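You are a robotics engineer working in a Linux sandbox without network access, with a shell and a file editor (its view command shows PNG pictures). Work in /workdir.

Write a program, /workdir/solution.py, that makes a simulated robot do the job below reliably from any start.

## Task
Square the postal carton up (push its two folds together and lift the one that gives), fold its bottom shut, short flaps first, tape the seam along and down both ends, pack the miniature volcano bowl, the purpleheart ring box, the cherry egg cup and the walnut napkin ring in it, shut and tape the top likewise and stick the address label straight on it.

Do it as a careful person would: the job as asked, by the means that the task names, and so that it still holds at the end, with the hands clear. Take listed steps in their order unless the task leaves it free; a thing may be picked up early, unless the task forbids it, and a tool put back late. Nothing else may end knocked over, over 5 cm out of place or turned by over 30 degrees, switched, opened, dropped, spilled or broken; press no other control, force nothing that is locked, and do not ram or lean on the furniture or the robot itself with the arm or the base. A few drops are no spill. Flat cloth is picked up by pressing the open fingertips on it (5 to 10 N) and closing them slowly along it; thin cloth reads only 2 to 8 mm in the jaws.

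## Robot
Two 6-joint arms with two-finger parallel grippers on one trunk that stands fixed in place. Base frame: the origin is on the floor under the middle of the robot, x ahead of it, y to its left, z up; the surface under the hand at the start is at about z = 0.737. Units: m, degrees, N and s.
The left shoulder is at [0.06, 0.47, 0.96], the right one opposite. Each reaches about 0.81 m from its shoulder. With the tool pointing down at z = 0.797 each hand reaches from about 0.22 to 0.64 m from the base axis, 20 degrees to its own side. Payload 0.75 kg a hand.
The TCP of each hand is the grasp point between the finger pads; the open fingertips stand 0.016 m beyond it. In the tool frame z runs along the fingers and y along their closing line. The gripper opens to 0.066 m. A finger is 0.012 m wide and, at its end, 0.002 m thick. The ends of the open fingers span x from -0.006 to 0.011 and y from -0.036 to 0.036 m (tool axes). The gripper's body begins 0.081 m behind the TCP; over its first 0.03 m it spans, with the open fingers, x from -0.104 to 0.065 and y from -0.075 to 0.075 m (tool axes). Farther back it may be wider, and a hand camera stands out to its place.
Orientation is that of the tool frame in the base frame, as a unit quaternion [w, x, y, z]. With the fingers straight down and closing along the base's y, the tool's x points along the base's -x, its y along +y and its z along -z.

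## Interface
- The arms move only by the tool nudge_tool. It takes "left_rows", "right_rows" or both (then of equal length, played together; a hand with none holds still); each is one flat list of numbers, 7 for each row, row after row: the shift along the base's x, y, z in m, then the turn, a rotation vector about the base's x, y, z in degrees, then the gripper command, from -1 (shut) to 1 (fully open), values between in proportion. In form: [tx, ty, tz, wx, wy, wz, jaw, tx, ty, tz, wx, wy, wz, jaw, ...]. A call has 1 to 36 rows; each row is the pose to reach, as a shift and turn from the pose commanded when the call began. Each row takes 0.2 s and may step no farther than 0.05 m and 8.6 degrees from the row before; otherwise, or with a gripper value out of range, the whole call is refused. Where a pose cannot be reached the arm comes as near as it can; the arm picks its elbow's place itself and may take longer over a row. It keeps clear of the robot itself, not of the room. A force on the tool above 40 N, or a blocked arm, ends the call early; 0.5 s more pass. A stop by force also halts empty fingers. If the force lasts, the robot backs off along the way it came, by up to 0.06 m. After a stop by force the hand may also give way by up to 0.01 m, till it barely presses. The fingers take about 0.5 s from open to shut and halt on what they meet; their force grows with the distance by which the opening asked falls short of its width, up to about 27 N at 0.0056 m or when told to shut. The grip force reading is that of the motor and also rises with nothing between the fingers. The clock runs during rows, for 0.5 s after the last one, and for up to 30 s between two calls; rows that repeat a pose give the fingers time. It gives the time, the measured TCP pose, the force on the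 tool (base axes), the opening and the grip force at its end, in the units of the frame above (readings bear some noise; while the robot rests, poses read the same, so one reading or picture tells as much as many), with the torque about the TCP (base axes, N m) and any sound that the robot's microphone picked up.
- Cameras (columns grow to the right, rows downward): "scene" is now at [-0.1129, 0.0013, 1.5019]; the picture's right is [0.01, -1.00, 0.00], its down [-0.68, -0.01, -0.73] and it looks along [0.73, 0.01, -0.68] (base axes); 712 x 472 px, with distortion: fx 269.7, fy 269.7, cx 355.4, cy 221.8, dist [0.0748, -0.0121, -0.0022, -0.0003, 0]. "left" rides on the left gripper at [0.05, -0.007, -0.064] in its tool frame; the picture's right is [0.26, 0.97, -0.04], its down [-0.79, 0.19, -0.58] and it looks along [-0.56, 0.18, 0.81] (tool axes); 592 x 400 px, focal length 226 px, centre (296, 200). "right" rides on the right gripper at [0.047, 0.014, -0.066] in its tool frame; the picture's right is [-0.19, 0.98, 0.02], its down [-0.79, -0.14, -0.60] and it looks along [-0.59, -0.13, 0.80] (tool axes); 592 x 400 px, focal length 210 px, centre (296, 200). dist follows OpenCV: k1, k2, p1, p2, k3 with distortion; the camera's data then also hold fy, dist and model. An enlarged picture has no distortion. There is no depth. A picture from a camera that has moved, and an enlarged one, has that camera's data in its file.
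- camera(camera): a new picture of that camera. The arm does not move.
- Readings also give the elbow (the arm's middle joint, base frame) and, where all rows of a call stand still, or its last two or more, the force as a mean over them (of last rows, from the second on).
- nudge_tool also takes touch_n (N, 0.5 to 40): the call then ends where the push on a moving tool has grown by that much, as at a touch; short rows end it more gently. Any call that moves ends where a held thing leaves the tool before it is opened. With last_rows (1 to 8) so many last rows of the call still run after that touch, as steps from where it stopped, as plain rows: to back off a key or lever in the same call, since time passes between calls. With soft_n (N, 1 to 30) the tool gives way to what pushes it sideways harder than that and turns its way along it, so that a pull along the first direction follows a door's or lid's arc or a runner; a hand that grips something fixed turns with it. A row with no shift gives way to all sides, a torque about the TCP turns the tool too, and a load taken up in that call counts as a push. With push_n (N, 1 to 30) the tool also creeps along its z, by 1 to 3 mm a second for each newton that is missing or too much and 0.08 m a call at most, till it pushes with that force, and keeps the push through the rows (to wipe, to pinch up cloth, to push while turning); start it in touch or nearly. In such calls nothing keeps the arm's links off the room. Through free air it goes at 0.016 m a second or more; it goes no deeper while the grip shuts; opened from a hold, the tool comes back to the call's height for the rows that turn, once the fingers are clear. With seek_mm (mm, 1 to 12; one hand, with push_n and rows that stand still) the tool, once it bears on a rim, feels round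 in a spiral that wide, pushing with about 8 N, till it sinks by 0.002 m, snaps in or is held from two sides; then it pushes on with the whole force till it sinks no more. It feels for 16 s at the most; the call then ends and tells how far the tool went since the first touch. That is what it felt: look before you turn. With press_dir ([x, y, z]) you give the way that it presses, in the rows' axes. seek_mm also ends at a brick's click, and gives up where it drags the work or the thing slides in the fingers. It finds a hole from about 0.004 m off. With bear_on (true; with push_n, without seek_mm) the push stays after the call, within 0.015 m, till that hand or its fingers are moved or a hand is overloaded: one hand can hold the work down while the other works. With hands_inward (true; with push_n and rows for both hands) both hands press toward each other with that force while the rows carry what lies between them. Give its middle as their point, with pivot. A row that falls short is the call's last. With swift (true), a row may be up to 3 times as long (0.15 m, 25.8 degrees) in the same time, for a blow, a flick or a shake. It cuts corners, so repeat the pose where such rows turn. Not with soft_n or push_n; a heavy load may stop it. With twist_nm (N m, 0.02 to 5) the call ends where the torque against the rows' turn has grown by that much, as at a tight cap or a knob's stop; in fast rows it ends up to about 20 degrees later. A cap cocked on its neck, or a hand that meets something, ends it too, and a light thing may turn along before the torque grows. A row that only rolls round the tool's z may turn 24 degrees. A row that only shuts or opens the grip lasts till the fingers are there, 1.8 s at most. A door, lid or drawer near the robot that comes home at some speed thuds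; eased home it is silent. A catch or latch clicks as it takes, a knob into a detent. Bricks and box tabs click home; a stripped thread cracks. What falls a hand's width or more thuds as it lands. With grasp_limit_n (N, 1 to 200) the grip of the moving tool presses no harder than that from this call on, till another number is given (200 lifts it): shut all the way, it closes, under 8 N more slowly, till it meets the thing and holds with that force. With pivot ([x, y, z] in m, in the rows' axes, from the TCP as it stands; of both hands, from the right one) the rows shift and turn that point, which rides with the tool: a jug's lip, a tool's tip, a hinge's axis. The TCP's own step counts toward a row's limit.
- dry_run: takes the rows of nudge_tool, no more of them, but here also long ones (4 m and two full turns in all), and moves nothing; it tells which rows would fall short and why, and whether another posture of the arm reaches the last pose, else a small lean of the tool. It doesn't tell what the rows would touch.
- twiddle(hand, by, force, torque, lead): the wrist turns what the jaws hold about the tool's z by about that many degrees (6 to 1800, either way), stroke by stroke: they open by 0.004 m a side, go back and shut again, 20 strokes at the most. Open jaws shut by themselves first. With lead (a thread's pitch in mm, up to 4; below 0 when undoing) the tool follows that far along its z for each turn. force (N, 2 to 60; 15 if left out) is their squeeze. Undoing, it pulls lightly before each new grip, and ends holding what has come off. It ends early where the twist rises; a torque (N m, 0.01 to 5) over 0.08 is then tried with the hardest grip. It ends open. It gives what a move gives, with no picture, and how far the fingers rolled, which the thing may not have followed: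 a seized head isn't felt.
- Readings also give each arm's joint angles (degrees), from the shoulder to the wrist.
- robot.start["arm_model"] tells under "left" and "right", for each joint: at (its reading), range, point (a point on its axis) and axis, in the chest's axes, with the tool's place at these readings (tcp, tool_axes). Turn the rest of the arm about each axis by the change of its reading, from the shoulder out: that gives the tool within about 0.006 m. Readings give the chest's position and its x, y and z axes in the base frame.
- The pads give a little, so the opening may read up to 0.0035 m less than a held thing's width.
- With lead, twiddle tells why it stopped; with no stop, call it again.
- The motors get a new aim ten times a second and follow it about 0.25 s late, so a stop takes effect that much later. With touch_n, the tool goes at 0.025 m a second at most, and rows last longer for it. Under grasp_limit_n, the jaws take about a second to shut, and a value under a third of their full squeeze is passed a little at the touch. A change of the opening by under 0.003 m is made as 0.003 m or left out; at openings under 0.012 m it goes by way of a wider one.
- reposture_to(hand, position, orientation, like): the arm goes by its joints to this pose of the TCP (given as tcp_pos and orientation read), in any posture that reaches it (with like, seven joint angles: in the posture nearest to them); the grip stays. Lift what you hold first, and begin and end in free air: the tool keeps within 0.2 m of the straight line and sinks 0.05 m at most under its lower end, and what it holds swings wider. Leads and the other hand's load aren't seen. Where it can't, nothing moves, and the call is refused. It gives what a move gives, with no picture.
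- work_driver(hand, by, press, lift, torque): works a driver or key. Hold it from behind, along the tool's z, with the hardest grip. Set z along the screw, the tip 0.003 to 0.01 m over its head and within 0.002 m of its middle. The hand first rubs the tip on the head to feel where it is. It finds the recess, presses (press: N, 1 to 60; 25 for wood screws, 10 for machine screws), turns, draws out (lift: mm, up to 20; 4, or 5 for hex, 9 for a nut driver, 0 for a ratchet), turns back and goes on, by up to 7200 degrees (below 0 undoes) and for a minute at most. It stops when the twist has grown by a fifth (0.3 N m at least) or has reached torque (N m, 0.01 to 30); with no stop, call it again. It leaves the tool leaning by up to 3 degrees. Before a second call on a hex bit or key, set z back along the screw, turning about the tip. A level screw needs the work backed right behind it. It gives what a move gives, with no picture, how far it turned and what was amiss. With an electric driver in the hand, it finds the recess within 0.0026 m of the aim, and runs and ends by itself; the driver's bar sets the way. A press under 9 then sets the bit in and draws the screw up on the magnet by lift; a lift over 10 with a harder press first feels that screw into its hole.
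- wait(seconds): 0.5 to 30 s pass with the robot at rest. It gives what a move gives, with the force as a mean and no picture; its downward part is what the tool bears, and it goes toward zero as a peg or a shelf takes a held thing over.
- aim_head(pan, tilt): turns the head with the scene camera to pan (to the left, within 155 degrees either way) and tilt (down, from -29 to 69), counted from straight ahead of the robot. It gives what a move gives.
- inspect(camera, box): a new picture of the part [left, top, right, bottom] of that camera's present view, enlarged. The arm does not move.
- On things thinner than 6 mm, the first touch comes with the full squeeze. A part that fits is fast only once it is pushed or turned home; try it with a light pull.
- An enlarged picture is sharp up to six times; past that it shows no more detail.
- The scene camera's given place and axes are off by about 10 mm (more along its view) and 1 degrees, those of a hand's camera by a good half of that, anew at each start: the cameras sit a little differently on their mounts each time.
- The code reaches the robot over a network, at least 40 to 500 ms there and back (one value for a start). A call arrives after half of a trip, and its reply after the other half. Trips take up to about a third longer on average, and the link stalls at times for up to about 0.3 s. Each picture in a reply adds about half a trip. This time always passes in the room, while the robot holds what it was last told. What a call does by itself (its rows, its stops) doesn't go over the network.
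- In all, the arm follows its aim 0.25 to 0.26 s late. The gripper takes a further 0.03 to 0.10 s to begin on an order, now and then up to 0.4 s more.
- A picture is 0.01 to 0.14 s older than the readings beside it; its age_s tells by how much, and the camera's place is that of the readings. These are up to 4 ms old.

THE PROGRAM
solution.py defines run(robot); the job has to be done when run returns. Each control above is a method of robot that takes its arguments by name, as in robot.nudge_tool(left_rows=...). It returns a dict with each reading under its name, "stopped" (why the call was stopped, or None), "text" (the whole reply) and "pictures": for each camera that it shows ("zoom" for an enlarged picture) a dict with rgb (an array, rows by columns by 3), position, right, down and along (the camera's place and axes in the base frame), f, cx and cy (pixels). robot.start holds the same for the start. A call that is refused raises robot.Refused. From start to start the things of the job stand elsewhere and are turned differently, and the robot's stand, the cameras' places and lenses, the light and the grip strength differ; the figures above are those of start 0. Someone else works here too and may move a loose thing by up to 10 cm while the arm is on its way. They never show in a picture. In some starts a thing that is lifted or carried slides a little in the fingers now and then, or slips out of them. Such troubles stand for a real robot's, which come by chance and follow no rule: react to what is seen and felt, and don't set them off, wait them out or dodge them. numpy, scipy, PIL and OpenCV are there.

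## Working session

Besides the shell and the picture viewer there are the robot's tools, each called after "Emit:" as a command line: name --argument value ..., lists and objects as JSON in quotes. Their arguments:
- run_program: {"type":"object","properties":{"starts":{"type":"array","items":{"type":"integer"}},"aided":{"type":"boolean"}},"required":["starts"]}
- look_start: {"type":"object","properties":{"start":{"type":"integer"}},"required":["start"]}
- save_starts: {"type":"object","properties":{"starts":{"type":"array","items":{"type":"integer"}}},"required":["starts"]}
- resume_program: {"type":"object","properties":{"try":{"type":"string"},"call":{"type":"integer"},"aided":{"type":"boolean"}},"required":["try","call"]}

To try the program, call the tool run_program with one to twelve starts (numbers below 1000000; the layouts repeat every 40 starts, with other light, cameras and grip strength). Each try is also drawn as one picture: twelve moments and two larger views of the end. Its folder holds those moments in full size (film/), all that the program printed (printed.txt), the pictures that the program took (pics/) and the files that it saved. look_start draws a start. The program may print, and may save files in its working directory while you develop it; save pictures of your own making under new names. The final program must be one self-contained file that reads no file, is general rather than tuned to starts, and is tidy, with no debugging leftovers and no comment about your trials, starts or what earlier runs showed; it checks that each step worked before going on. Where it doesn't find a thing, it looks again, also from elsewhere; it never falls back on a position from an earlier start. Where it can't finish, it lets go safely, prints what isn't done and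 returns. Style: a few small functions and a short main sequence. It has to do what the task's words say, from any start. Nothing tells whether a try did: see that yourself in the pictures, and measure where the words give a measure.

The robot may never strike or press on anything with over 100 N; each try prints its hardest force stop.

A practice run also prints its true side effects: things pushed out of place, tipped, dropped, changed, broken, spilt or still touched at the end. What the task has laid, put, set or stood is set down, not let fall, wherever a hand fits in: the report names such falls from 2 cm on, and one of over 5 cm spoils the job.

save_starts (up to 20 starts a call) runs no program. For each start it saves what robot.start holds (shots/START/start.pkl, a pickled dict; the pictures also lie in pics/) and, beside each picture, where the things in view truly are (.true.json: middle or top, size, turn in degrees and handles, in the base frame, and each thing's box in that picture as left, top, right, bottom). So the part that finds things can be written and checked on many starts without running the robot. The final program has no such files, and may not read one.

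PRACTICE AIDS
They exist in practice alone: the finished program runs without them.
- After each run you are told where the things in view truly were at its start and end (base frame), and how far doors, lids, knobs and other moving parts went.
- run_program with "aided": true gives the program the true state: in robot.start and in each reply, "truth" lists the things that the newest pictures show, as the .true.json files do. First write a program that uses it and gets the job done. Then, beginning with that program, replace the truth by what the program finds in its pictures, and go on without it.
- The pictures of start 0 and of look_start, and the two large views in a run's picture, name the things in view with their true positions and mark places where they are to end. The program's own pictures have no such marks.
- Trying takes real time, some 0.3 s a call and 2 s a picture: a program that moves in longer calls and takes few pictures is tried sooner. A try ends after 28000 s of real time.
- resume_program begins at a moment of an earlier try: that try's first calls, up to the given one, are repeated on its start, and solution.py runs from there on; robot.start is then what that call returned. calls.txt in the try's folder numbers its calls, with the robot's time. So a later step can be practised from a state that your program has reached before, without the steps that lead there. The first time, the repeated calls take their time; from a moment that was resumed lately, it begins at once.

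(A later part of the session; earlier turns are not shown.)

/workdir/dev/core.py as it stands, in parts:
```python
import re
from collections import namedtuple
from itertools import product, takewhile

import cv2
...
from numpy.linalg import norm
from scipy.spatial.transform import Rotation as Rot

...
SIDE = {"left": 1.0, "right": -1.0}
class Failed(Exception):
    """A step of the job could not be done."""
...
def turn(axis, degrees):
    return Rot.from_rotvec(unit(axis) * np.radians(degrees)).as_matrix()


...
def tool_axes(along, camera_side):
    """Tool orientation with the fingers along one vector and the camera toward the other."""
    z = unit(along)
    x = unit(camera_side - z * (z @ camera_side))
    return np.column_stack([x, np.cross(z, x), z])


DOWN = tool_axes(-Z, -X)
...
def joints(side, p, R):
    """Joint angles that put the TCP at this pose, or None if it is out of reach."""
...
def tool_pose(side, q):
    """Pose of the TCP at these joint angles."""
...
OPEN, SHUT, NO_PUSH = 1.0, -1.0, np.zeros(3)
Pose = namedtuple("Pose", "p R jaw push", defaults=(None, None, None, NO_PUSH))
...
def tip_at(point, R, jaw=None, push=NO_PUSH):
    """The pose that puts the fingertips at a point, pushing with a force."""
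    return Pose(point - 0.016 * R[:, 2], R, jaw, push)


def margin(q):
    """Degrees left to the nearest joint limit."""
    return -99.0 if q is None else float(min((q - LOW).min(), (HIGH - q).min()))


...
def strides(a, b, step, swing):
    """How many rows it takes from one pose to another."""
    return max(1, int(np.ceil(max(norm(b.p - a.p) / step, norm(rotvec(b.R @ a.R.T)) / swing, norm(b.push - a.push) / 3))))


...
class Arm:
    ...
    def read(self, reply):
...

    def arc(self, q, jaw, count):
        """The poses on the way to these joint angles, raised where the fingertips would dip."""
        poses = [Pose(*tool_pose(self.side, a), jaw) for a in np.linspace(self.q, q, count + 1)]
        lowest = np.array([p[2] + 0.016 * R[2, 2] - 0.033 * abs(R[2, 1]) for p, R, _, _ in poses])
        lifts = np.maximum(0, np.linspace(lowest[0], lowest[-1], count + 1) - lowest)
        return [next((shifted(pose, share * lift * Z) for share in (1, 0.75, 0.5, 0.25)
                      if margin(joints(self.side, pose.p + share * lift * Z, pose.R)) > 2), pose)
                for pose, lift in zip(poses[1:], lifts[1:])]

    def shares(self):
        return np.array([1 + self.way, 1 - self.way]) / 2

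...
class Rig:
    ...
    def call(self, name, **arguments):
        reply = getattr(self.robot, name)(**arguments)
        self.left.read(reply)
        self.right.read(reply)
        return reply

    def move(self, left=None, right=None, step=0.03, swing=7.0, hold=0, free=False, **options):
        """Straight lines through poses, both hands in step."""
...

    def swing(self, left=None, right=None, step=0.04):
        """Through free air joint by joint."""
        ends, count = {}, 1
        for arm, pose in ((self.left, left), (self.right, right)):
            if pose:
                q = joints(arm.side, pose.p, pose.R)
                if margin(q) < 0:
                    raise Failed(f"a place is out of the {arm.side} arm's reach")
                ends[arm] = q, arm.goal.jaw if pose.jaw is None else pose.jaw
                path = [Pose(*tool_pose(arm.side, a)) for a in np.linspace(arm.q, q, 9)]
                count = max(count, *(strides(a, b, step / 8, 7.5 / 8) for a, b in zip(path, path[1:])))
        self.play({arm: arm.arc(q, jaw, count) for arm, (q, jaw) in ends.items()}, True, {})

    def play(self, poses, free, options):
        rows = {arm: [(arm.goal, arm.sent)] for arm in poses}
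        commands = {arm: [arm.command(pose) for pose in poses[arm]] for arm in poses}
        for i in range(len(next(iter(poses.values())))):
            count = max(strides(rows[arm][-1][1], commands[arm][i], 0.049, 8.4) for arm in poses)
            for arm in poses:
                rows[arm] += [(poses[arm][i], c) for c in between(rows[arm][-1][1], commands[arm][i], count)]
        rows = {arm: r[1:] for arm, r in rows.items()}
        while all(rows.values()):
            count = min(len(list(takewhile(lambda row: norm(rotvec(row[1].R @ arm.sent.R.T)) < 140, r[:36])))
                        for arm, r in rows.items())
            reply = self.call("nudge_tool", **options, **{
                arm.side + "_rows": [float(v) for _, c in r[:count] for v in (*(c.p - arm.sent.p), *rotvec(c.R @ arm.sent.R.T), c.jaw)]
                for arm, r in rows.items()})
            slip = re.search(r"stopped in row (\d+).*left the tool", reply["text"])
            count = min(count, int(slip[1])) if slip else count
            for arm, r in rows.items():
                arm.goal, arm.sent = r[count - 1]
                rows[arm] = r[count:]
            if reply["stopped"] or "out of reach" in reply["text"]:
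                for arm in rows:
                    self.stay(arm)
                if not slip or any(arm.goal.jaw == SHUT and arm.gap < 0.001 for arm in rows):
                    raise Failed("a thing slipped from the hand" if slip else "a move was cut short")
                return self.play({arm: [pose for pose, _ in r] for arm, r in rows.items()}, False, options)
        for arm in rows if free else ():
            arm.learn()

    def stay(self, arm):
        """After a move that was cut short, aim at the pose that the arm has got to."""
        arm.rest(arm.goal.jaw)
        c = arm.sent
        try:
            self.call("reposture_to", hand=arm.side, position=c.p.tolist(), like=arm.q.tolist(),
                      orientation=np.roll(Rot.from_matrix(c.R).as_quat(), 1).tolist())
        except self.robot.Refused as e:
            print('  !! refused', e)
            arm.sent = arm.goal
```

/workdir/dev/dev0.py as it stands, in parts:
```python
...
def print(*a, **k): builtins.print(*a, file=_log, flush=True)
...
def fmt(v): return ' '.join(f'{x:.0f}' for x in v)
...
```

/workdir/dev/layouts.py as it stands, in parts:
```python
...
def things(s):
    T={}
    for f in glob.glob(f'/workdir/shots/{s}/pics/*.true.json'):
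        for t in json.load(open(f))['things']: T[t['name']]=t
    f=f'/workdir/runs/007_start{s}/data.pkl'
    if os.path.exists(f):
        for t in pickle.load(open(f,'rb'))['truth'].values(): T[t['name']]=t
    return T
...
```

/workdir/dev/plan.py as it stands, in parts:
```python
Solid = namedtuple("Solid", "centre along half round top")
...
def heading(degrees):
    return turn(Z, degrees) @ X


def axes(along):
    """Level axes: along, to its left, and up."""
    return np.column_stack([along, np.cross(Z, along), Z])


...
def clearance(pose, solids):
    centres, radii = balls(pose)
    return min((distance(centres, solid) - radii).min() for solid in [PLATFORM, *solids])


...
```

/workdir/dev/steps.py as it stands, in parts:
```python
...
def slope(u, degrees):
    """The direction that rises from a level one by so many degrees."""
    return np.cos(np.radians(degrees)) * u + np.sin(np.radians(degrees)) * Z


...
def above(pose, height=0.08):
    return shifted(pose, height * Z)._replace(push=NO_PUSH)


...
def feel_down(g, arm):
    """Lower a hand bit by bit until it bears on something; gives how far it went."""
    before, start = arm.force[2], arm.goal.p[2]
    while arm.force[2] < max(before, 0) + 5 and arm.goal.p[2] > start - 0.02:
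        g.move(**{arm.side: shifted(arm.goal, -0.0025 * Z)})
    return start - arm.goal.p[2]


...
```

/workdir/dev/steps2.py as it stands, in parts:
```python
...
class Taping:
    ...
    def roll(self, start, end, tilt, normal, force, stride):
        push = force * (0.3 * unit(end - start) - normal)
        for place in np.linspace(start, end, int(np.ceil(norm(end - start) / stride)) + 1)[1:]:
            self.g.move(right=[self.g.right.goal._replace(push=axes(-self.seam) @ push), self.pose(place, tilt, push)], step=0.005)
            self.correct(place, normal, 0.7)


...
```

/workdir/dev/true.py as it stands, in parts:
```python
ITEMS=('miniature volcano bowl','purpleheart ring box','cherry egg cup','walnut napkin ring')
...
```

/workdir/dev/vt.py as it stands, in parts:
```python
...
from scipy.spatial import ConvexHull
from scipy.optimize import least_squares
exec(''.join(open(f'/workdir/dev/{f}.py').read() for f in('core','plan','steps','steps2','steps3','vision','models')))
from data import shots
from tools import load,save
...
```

View /workdir/pics/m.png

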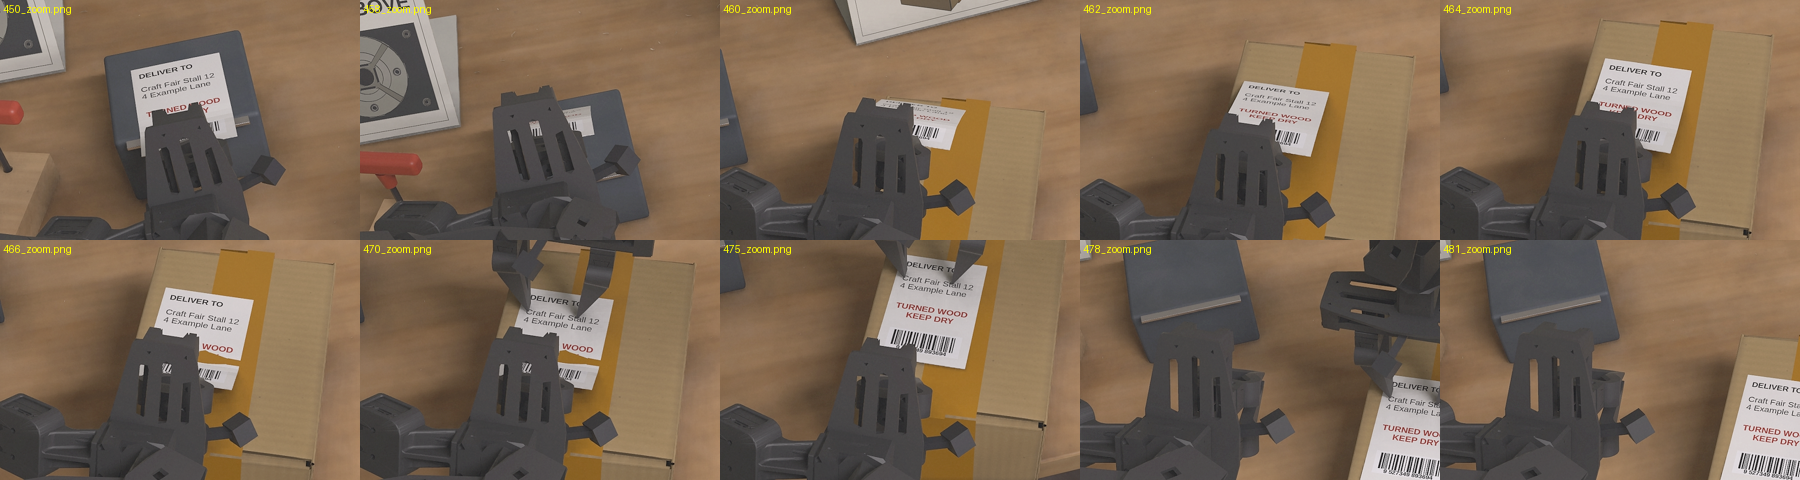

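```bash
cd /workdir/dev; grep label ../runs/077_start23/log.txt | tail -5 | cut -c1-250; grep -o "! [0-9]* \['heard[^']*" ../runs/077_start23/log.txt | tr '\n' ' ' | sed "s/\['heard: //g"; mkdir -p ../src; cd ../src; python3 - <<'E'
s=open('../dev/core.py').read()
s=s.replace('''import re
from collections import namedtuple
from itertools import product, takewhile
''','''"""Square a postal carton up, shut and tape its bottom, pack it, shut and tape its top, and label it."""
import re
from collections import namedtuple
from contextlib import suppress
from functools import partial
from itertools import product, takewhile
''').replace('from scipy.spatial.transform','from scipy.optimize import least_squares\nfrom scipy.spatial import ConvexHull\nfrom scipy.spatial.transform')
a=s.index('    def arc(self'); b=s.index('    def shares')
s=s[:a]+s[b:]
a=s.index('    def swing(self'); b=s.index('    def play')
s=s[:a]+'''    def swing(self, left=None, right=None):
        """Through free air joint by joint, over whatever is in the way."""
        ways = {arm: free_way(arm, pose, self.solids()) for arm, pose in ((self.left, left), (self.right, right)) if pose}
        count = max(map(len, ways.values()))
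        self.play({arm: way + way[-1:] * (count - len(way)) for arm, way in ways.items()}, True, {})

'''+s[b:]
s=s.replace('''        except self.robot.Refused as e:
            print('  !! refused', e)
''','''        except self.robot.Refused:
''')
open('a_core.py','w').write(s)
s=open('../dev/plan.py').read()
s+='''

def bounds(parts, yaw):
    """The upright block around some parts."""
    points = corners(parts) @ turn(Z, yaw)
    low, high = points.min(0), points.max(0)
    half = (high - low)[:2] / 2
    radius = half.min() if parts[0].shape[1] > 4 else 0.0
    return Solid(turn(Z, yaw) @ (*low[:2] + half, low[2]), heading(yaw), half - radius, radius, high[2])


def free_way(arm, pose, solids):
    """The rows that take an arm to a pose by its joints, with the shoulder raised as far as the room asks."""
    q, jaw = joints(arm.side, pose.p, pose.R), arm.goal.jaw if pose.jaw is None else pose.jaw
    if margin(q) < 0:
        raise Failed(f"a place is out of the {arm.side} arm's reach")

    def leg(a, b):
        poses = [Pose(*tool_pose(arm.side, angles)) for angles in np.linspace(a, b, 9)]
        count = max(strides(*pair, 0.04 / 8, 7.5 / 8) for pair in zip(poses, poses[1:]))
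        return [Pose(*tool_pose(arm.side, angles), jaw) for angles in np.linspace(a, b, count + 1)[1:]]
    ends, ways = [(end.p, clearance(end, solids)) for end in (arm.goal, pose._replace(jaw=jaw))], []
    for lifts in sorted(product((0, 7, 15, 25), repeat=2), key=sum):
        stops = [arm.q, *(np.array([arm.q, q]) - np.outer(lifts, np.eye(7)[1])), q]
        way = [row for a, b in zip(stops, stops[1:]) if norm(a - b) > 0 for row in leg(a, b)] or [pose._replace(jaw=jaw)]
        lack = max(min(0.035, *(room + 0.15 * norm(row.p - p) for p, room in ends)) - clearance(row, solids) for row in way)
        if lack < 0.004:
            return way
        ways.append((lack + sum(lifts) / 5000, way))
    log('  !! tight swing', arm.side, round(1000 * min(w[0] for w in ways)))  # dbg
    return min(ways, key=lambda way: way[0])[1]
'''
s=s.replace('''    return np.column_stack([along, np.cross(Z, along), Z])''','''    return np.array([[along[0], -along[1], 0], [along[1], along[0], 0], [0, 0, 1]])''')
open('b_plan.py','w').write(s)
E
cat > c_vision.py <<'E'


class View:
    """A camera, set right by a shift and a turn. Pixels are complex numbers: column + 1j * row."""

    def __init__(self, picture, error):
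        self.f, self.middle, self.size = picture["f"], picture["cx"] + 1j * picture["cy"], np.array(picture["rgb"].shape[1::-1])
        self.given = picture["position"], np.column_stack([picture[k] for k in ("right", "down", "along")])
        self.correct(error)

    def correct(self, error):
        self.error, self.eye, self.axes = error, self.given[0] + error[:3], Rot.from_rotvec(error[3:]).as_matrix() @ self.given[1]
        return self

    def pixel(self, points):
        d = (points - self.eye) @ self.axes
        return self.middle + self.f * (d[..., 0] + 1j * d[..., 1]) / np.maximum(d[..., 2], 0.01)


class Shot(View):
    """A picture with its tones (brightness, redness, yellowness) and the doubled directions of its edges."""

    def __init__(self, picture, error):
        super().__init__(picture, error)
        self.rgb = picture["rgb"]  # dbg
        light = np.log(cv2.GaussianBlur(np.float32(picture["rgb"]), (0, 0), 1) + 8)
        self.tone = light @ np.float32([[1 / 3, 1, 0.5], [1 / 3, -1, 0.5], [1 / 3, 0, -1]])
        edges = (cv2.Sobel(self.tone, -1, 1, 0) + 1j * cv2.Sobel(self.tone, -1, 0, 1)) ** 2
        edges = (edges / (np.median(np.abs(edges), (0, 1)) + 1e-6)).sum(-1)
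        self.edges = np.float32(np.dstack([edges.real, edges.imag]) / (np.abs(edges) + 30)[..., None])

    def blank(self, parts):
        """Drop the edges that belong to a known thing."""
        pixels = self.pixel(corners(parts))
        hull = cv2.convexHull(np.int32(np.c_[pixels.real, pixels.imag].round()))
        cv2.polylines(cv2.fillConvexPoly(self.edges, hull, 0), [hull], True, 0, 4)

    def matcher(self, parts, blur, hiders=()):
        """A function that tells, for sets of these parts' corners, how well their outline lies on the picture's edges."""
        a, b, t = outline(parts, self, max(3, 1.5 * blur), hiders)
        field = cv2.GaussianBlur(self.edges, (0, 0), blur)

        def match(points):
            pixels = np.complex64(self.pixel(points))
            d = pixels[:, b] - pixels[:, a] + np.float32(1e-6)
            return -(sample(field, pixels[:, a] + t * d).view(np.complex64)[..., 0] * d.conj() / d).real.mean(-1)
        return match if len(t) else lambda points: np.zeros(len(points))

    def match(self, parts, blur=1, hiders=()):
        return self.matcher(parts, blur, hiders)(corners(parts)[None])[0]


def sample(image, pixels):
    return cv2.remap(image, np.float32(pixels.real), np.float32(pixels.imag), cv2.INTER_LINEAR)


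def block(centre, edges):
    """A part is a convex body between two rings of corners. This one has three edge vectors."""
    return centre + np.array([[(-1, -1, s), (1, -1, s), (1, 1, s), (-1, 1, s)] for s in (-1, 1)]) @ np.array(edges) / 2


def turned(*profiles, at=(0, 0, 0)):
    """Round upright parts, each from the radius and height of its lower and its upper rim."""
    ring = np.array([heading(a) for a in range(0, 360, 15)])
    return [at + np.array([r0 * ring + h0 * Z, r1 * ring + h1 * Z]) for r0, h0, r1, h1 in profiles]


def corners(parts):
    return np.concatenate(parts, None).reshape(-1, 3)


def hidden(points, eye, part):
    planes = ConvexHull(part.reshape(-1, 3)).equations
    near, far = (p @ planes[:, :3].T + planes[:, 3] + 1e-4 for p in (eye, points))
    t = near / (near - far + 1e-12)
    return np.where(near > far, t, 0).max(-1) < np.minimum(np.where(near < far, t, 1).min(-1), 1)


def outline(parts, view, spacing, hiders):
    """Points on the visible edges of parts, each as the numbers of two corners and its share of the way between them."""
    points, lines, first = corners(parts), [], 0
    for low, high in parts:
        k = np.arange(len(low))
        facing = (np.cross(np.roll(low, -1, 0) - low, high - low) * (view.eye - low)).sum(-1) > 0
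        sides, rim = k[(facing != np.roll(facing, 1)) | (len(k) == 4)], np.c_[k, np.roll(k, -1)]
        lines.append(first + np.vstack([rim, rim + len(k), np.c_[sides, sides + len(k)]]))
        first += 2 * len(k)
    lines = np.vstack(lines)
    ends = np.r_[0, np.cumsum(np.abs(np.diff(view.pixel(points)[lines])))]
    t, line = np.modf(np.interp(np.arange(0.5, ends[-1], spacing), ends, range(len(ends))))
    a, b = lines[line.astype(int)].T
    points = points[a] + t[:, None] * (points[b] - points[a])
    seen = ~np.any([hidden(points, view.eye, part) for part in (*parts, *hiders)], 0)
    return a[seen], b[seen], np.float32(t[seen])


def fit(shot, model, guess, spread, blurs=(8, 4, 2, 1), hiders=()):
    """The best match of a model with a picture, and the model's numbers for it, about so far from a guess."""
    best, scatter, random = np.array(guess, float), 0, np.random.default_rng(0)
    for blur in blurs:
        parts = model(*best)
        match, points = shot.matcher(parts, blur, hiders), corners(parts)
        slopes = np.array([corners(model(*best + step)) - points for step in np.diag(spread) / 20]) * 20
        mean, scatter = np.zeros(len(best)), scatter + np.eye(len(best)) * (blur / blurs[0]) ** 2
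        for _ in range(4):
            trials = random.multivariate_normal(mean, scatter, 100 * len(best))
            doubt = 0.002 / blur * ((trials + (best - guess) / spread) ** 2).sum(1)
            elite = trials[np.argsort(doubt - match(points + np.tensordot(trials, slopes, 1)))[:6 * len(best)]]
            mean, scatter = elite.mean(0), 1.5 * np.cov(elite.T)
        best += mean * spread
    return shot.match(model(*best), 1, hiders), best


def best_of(scored):
    return max(scored, key=lambda pair: pair[0])


def search(shot, thing, area, turns):
    """The best match of a thing anywhere in an area, turned by up to so many degrees either way, and the thing there."""
    size = norm(corners(thing.shape(*thing.place[3:]))[:, :2], axis=1).max()
    grain, found = 0.002 + size / 70, []
    tiles = np.ceil(np.ptp(area, axis=1) / (0.12 + 1.3 * size)).astype(int)
    tile, blur, stride = np.ptp(area, axis=1) / tiles, grain * shot.f / norm(shot.eye - (*np.mean(area, 1), thing.table)), 200 * grain / size
    shifts = np.array(list(product(*(np.arange(-side / 2, side / 2, 1.4 * grain) for side in tile), [0])))
    for i, j, yaw in product(*map(range, tiles), np.arange(-turns, turns + 1, stride)):
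        place = np.r_[np.min(area, 1) + tile * (i + 0.5, j + 0.5), thing.place[2] + yaw, thing.place[3:]]
        parts = thing.model(*place)
        matches = shot.matcher(parts, blur)(corners(parts) + shifts[:, None])
        place[:2] += shifts[matches.argmax(), :2]
        found.append((matches.max(), *place))
    spread = (grain, grain, stride / 2, *thing.spread[3:])
    match, place = best_of(fit(shot, thing.model, guess[1:], spread, (blur, (blur + 1) / 2, 1)) for guess in sorted(found)[-5:])
    return match, thing._replace(place=place)
E
cat > d_things.py <<'E'


LONG, SHORT, WALL, FLAP, BOARD = 0.21, 0.15, 0.101, 0.075, 0.004
LYING, UPRIGHT, ON_END = np.eye(3), turn(X, 90), turn(Y, 90) @ turn(X, 90)
LABEL, FEEDER = np.array([0.114, 0.076, 0.0003]), 0.075
CUP, RING, CASE, BOWL = ITEMS = "egg cup", "napkin ring", "ring box", "volcano bowl"
Kind = namedtuple("Kind", "area turns parts_mm")
KINDS = {
    "carton": Kind(((0.24, 0.62), (-0.38, 0.02)), 90, None),
    "tape gun": Kind(((0.3, 0.64), (-0.64, -0.22)), 90, [
        *turned((54, 5, 54, 53), (37, 52, 37, 53.2), (14, 53, 14, 58), at=(37, 9, 0)), *turned((12, 5, 12, 55), at=(140, -50, 0)),
        block((107, -11.7, 29), [(46, -87.5, 0), (0.3, 0, 0), (0, 0, 48)]), block((-89, -17, 29), np.diag((128, 20, 27)))]),
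    "label feeder": Kind(((0.42, 0.68), (-0.12, 0.36)), 70, [
        block(1000 * FEEDER * Z, np.diag(1000 * LABEL)), block((31, 0, 36), np.diag((108, 119, 72)))]),
    "screw rack": Kind(((0.32, 0.6), (0.1, 0.5)), 90, [
        block((0, 0, 14), np.diag((240, 60, 28))), block((100, 0, 102), np.diag((14, 70, 14)))]),
    CUP: Kind(((0.22, 0.68), (-0.2, 0.4)), 0, turned((19, 0, 19, 1.5), (19.5, 22, 23, 40.5), (20.5, 39, 20.5, 40.7))),
    RING: Kind(((0.22, 0.68), (-0.2, 0.4)), 0, turned((23, 0, 24.5, 8.5), (24, 24, 23.5, 31), (17, 30, 17, 31.2))),
    CASE: Kind(((0.22, 0.68), (-0.2, 0.4)), 0, turned((22.5, 0, 22.5, 28.5), (6, 37, 6, 37.5))),
    BOWL: Kind(((0.22, 0.68), (-0.2, 0.4)), 90, [turned((12, 0, 21, 12))[0] * (1.3, 1, 1), *turned((13, 12.2, 4.5, 21))])}


def rigid_shape(name, size=1.0):
    return [part * size / 1000 for part in KINDS[name].parts_mm]


def carton_shape(stance, base, angle, *flaps):
    """Each wall with its two flaps. The carton's own axes run along its front wall, toward the flaps that move, and to the back."""
    end, parts = slope(X, angle), []
    for k, (along, middle) in enumerate(((X, -SHORT * end), (end, LONG * X), (-X, SHORT * end), (-end, -LONG * X))):
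        out = np.cross(Y, along)
        middle, (length, height) = (middle + BOARD * out) / 2, (SHORT, WALL - 2 * BOARD) if k % 2 else (LONG, WALL)
        parts.append(block(middle, (length * along, height * Y, BOARD * out)))
        for side, fold in ((Y, np.radians(flaps[k])), (-Y, np.radians(base))):
            flap = side * np.cos(fold) - out * np.sin(fold)
            parts.append(block(middle + (height * side + FLAP * flap) / 2, ((length - 0.006) * along, FLAP * flap, BOARD * np.cross(along, flap))))
    parts = np.array(parts) @ stance.T
    return parts - parts[..., 2].min() * Z


class Thing(namedtuple("Thing", "shape table place spread")):
    """Something on the table. Its place is x, y, yaw and the numbers of its shape; each is unsure by its spread."""

    def model(self, x, y, yaw, *own):
        R = turn(Z, yaw)
        return [part @ R.T + (x, y, self.table) for part in self.shape(*own)]

    parts = property(lambda self: self.model(*self.place))
    solid = property(lambda self: bounds(self.parts, self.place[2]))
    pose = property(lambda self: Pose(np.array([*self.place[:2], self.table]), turn(Z, self.place[2])))


class Carton(namedtuple("Carton", "centre yaw angle stance flaps base", defaults=(2, LYING, (0, 0, 0, 0), 0))):
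    """The angle is that of its walls. Upright, its flaps are the left, far, right and near one; base is the fold of those below."""
    axes = property(lambda self: turn(Z, self.yaw) @ self.stance)
    seam = property(lambda self: heading(self.yaw))
    left = property(lambda self: heading(self.yaw + 90))
    rim = property(lambda self: self.centre + (WALL / 2 - 0.003) * Z)
    lid = property(lambda self: self.centre + (WALL + BOARD) / 2 * Z)


PARK = Pose(np.array([0.3, 0.45, 1.03]), DOWN), Pose(np.array([0.4, -0.45, 1.12]), DOWN)


class Worker(Rig):
    """The robot with what it has seen."""

    def __init__(self, robot):
        super().__init__(robot)
        self.table, self.things, self.matches, self.carton = 0.74, {}, {}, None
        self.call("aim_head", pan=-10, tilt=52)
        self.head = self.view("scene")

    def view(self, camera):
        return View(self.call("camera", camera=camera)["pictures"][camera], np.zeros(6))

    def look(self, points, border, camera="scene"):
        """An enlarged picture of some points, with a border in metres."""
        view = self.head if camera == "scene" else self.view(camera)
        pixels = view.pixel(np.reshape(points, (-1, 1, 3)) + border * np.vstack([view.axes.T, -view.axes.T]))
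        box = np.clip([(pixels.real.min(), pixels.imag.min()), (pixels.real.max(), pixels.imag.max())], 0, view.size - 1)
        return Shot(self.call("inspect", camera=camera, box=[int(v) for v in box.flat])["pictures"]["zoom"], view.error)

    def look_for(self, name, points, border, camera="scene"):
        shot = self.look(points, border, camera)
        for other in self.things.keys() - {name} if name in ITEMS else ():
            shot.blank(self.things[other].parts)
        return shot

    def look_closely(self, name, guesses):
        shot = self.look_for(name, np.vstack([corners(guess.parts) for guess in guesses]), 0.07 if name in ITEMS else 0.04)
        match, place, guess = best_of((*fit(shot, guess.model, guess.place, guess.spread), guess) for guess in guesses)
        if name == "carton" and guess.spread[-1] > 1:
            for k in range(4, 8):
                place[k] = max((place[k], *range(-20, 111, 10)), key=lambda fold: shot.match(
                    guess.model(*place[:k], fold, *place[k + 1:]), 3) - abs(fold - place[k]) / 20000)
            match, place = fit(shot, guess.model, place, np.divide(guess.spread, 2), (4, 2, 1))
        return match, guess._replace(place=place)

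    def see(self, name, guesses=None):
        """Look at a thing where it should be; failing that, search for it with the head and then with a hand's camera."""
        guesses, (area, turns, _) = guesses or [self.things[name]], KINDS[name]
        match, thing = self.look_closely(name, guesses) if name in self.matches else (0, None)
        if match <= 0.72 * self.matches.get(name, 0):
            side, ground = "left" if sum(area[1]) > 0 else "right", list(product(*area, [self.table]))
            for camera in ("scene", side):
                self.swing(*PARK)
                if camera == side:
                    self.swing(**{side: Pose(np.array([0.28, 0.2 * SIDE[side], 1.1]), DOWN)})
                shot = self.look_for(name, ground, 0.04 if name in ITEMS else 0.13, camera)
                self.swing(*PARK)
                match, thing = self.look_closely(name, [best_of(search(shot, guess, area, turns) for guess in guesses)[1]])
                if match > (0.17 if name == "carton" else 0.28):
                    break
            else:
                raise Failed(f"the {name} was not found")
        seen(self, name, thing, match)  # dbg
        self.things[name], self.matches[name] = thing, match
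        return thing

    def solids(self, *without):
        """The table, its untidy back and left end, and the things seen on it, as blocks."""
        found = [Solid(np.zeros(3), X, (2, 2), 0.0, self.table - 0.01), Solid(np.array([0.89, 0, 0]), X, (0.2, 1), 0.0, 1.01)]
        for name in self.things.keys() - set(without):
            thing = self.things[name]
            found += [thing.solid] if name in (*ITEMS, "carton") else [bounds([part], thing.place[2]) for part in thing.parts]
            if name == "screw rack":
                found.append(Solid(thing.pose.p + 0.17 * thing.pose.R[:, 1], thing.pose.R[:, 0], (0.2, 0.12), 0.0, self.table + 0.07))
        return found


def lying(fold, yaw, angle=2):
    """The carton lying on its front wall, with its left fold at a point of the table."""
    return Carton(fold + (LONG * heading(yaw) + SHORT * slope(heading(yaw), angle)) / 2 + BOARD * Z, yaw, angle)


def left_fold(carton):
    return carton.centre - lying(np.zeros(3), carton.yaw, carton.angle).centre


def see_carton(g, *cartons):
    """Look which of these states the carton is in, and just how."""
    thing = g.see("carton", [Thing(partial(carton_shape, c.stance, c.base), g.table, (*c.centre[:2], c.yaw, c.angle, *c.flaps),
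                                   (0.012, 0.012, 5, min(5, c.angle / 3), *4 * [6 if c.axes[2, 1] > 0.5 else 0.01])) for c in cartons])
    _, _, yaw, angle, *flaps = thing.place
    g.carton = Carton(corners(thing.parts[::3]).mean(0), yaw, max(angle, 1), thing.shape.args[0], flaps, thing.shape.args[1])
    return g.carton


def sight_fingertips(g, arm, point):
    """Show the shut fingers at a point: the picture, where their tips are in it, and where they are read to be."""
    pose = tip_at(np.array(point), tool_axes(slope(-SIDE[arm.side] * Y, -50), -Z), SHUT)
    g.swing(**{arm.side: above(pose)})
    before = g.look(point, 0.06)
    g.move(**{arm.side: pose}, free=True)
    shot = g.look(point, 0.06)
    change = shot.tone - before.tone
    changed = cv2.morphologyEx(np.uint8(norm(change - np.median(change, (0, 1)), axis=-1) > 0.25), cv2.MORPH_OPEN, np.ones((5, 5)))
    rows, columns = np.nonzero(changed)
    pixels = columns + 1j * rows
    ahead = (pixels / (shot.pixel(arm.tip) - shot.pixel(arm.p))).real
    return shot, pixels[ahead > ahead.max() - 0.2].mean(), arm.tip - 0.001 * arm.R[:, 2]


def calibrate(g):
    """Set the head's camera right by the fingertips of both hands."""
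    sights = []
    for arm, points in ((g.left, ((0.3, 0.18, 0.9), (0.42, 0, 0.88), (0.3, -0.03, 0.87), (0.27, 0, 0.98))),
                        (g.right, ((0.32, -0.33, 0.87), (0.42, -0.18, 0.87), (0.3, -0.05, 0.87), (0.27, -0.15, 0.98)))):
        g.swing(*PARK)
        sights += [sight_fingertips(g, arm, point) for point in points]

    def misses(error):
        d = np.array([(shot.correct(error).pixel(tip) - pixel) / shot.f for shot, pixel, tip in sights])
        return np.r_[d.real / 0.003, d.imag / 0.003, error / 0.02]
    g.head.correct(least_squares(misses, np.zeros(6), loss="soft_l1", x_scale=0.01).x)
    log('calib', fmt(g.head.error * 1000), '|', fmt(misses(g.head.error)[:16] * 2.3))  # dbg


def survey(g):
    """Find the table's height by a touch on the flat carton, and then every thing."""
    calibrate(g)
    flat = see_carton(g, Carton(np.zeros(3), -90), Carton(np.zeros(3), 90))
    touch = tip_at(flat.centre + 0.03 * Z, tool_axes(slope(heading(40), -80), -X), SHUT)
    g.swing(right=above(touch, 0.04))
    g.move(right=touch, free=True)
    feel_down(g, g.right, 0.05)
    g.table = g.right.tip[2] - 0.0132
    g.swing(*(pose._replace(jaw=OPEN) for pose in PARK))
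    see_carton(g, flat)
    for name in list(KINDS)[1:]:
        own = (1,) if name in ITEMS else ()
        g.see(name, [Thing(partial(rigid_shape, name), g.table, (0, 0, 0, *own), (0.005, 0.005, 5, *np.multiply(own, 0.04)))])
E
```

```text
418 label True {'centre': [0.401, -0.097, 0.859], 'yaw': -111.0, 'tilt': 0, 'foot_top_z': [0.851, 0.868]} feeder [0.585, 0.135] tip 360 -82 862 F -2 6 3 gap 0.0
420 label True {'centre': [0.401, -0.097, 0.858], 'yaw': -111.0, 'tilt': 0, 'foot_top_z': [0.851, 0.866]} feeder [0.585, 0.135] tip 360 -82 862 F -2 4 -0 gap 0.006
422 label True {'centre': [0.399, -0.096, 0.852], 'yaw': -111.0, 'tilt': 0, 'foot_top_z': [0.85, 0.853]} feeder [0.585, 0.135] tip 325 -63 859 F 1 -6 -3 gap 0.006
425 label True {'centre': [0.322, -0.072, 0.852], 'yaw': -109.0, 'tilt': 0, 'foot_top_z': [0.85, 0.853]} feeder [0.585, 0.135] tip 343 54 930 F 2 -4 -2 gap 0.006
428 label True {'centre': [0.321, -0.072, 0.852], 'yaw': -109.0, 'tilt': 0, 'foot_top_z': [0.851, 0.853]} feeder [0.585, 0.135] tip 343 54 930 F 1 -4 -3 gap 0.006
! 324 rip ! 326 snap, rip ! 328 rip ! 330 rip ! 337 rip ! 339 rip ! 341 rip ! 343 rip ! 345 rip ! 350 rip, rip ! 352 rip ! 354 rip ! 361 rip ! 366 rip ! 368 rip ! 370 snap, rip ! 372 snap 
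```

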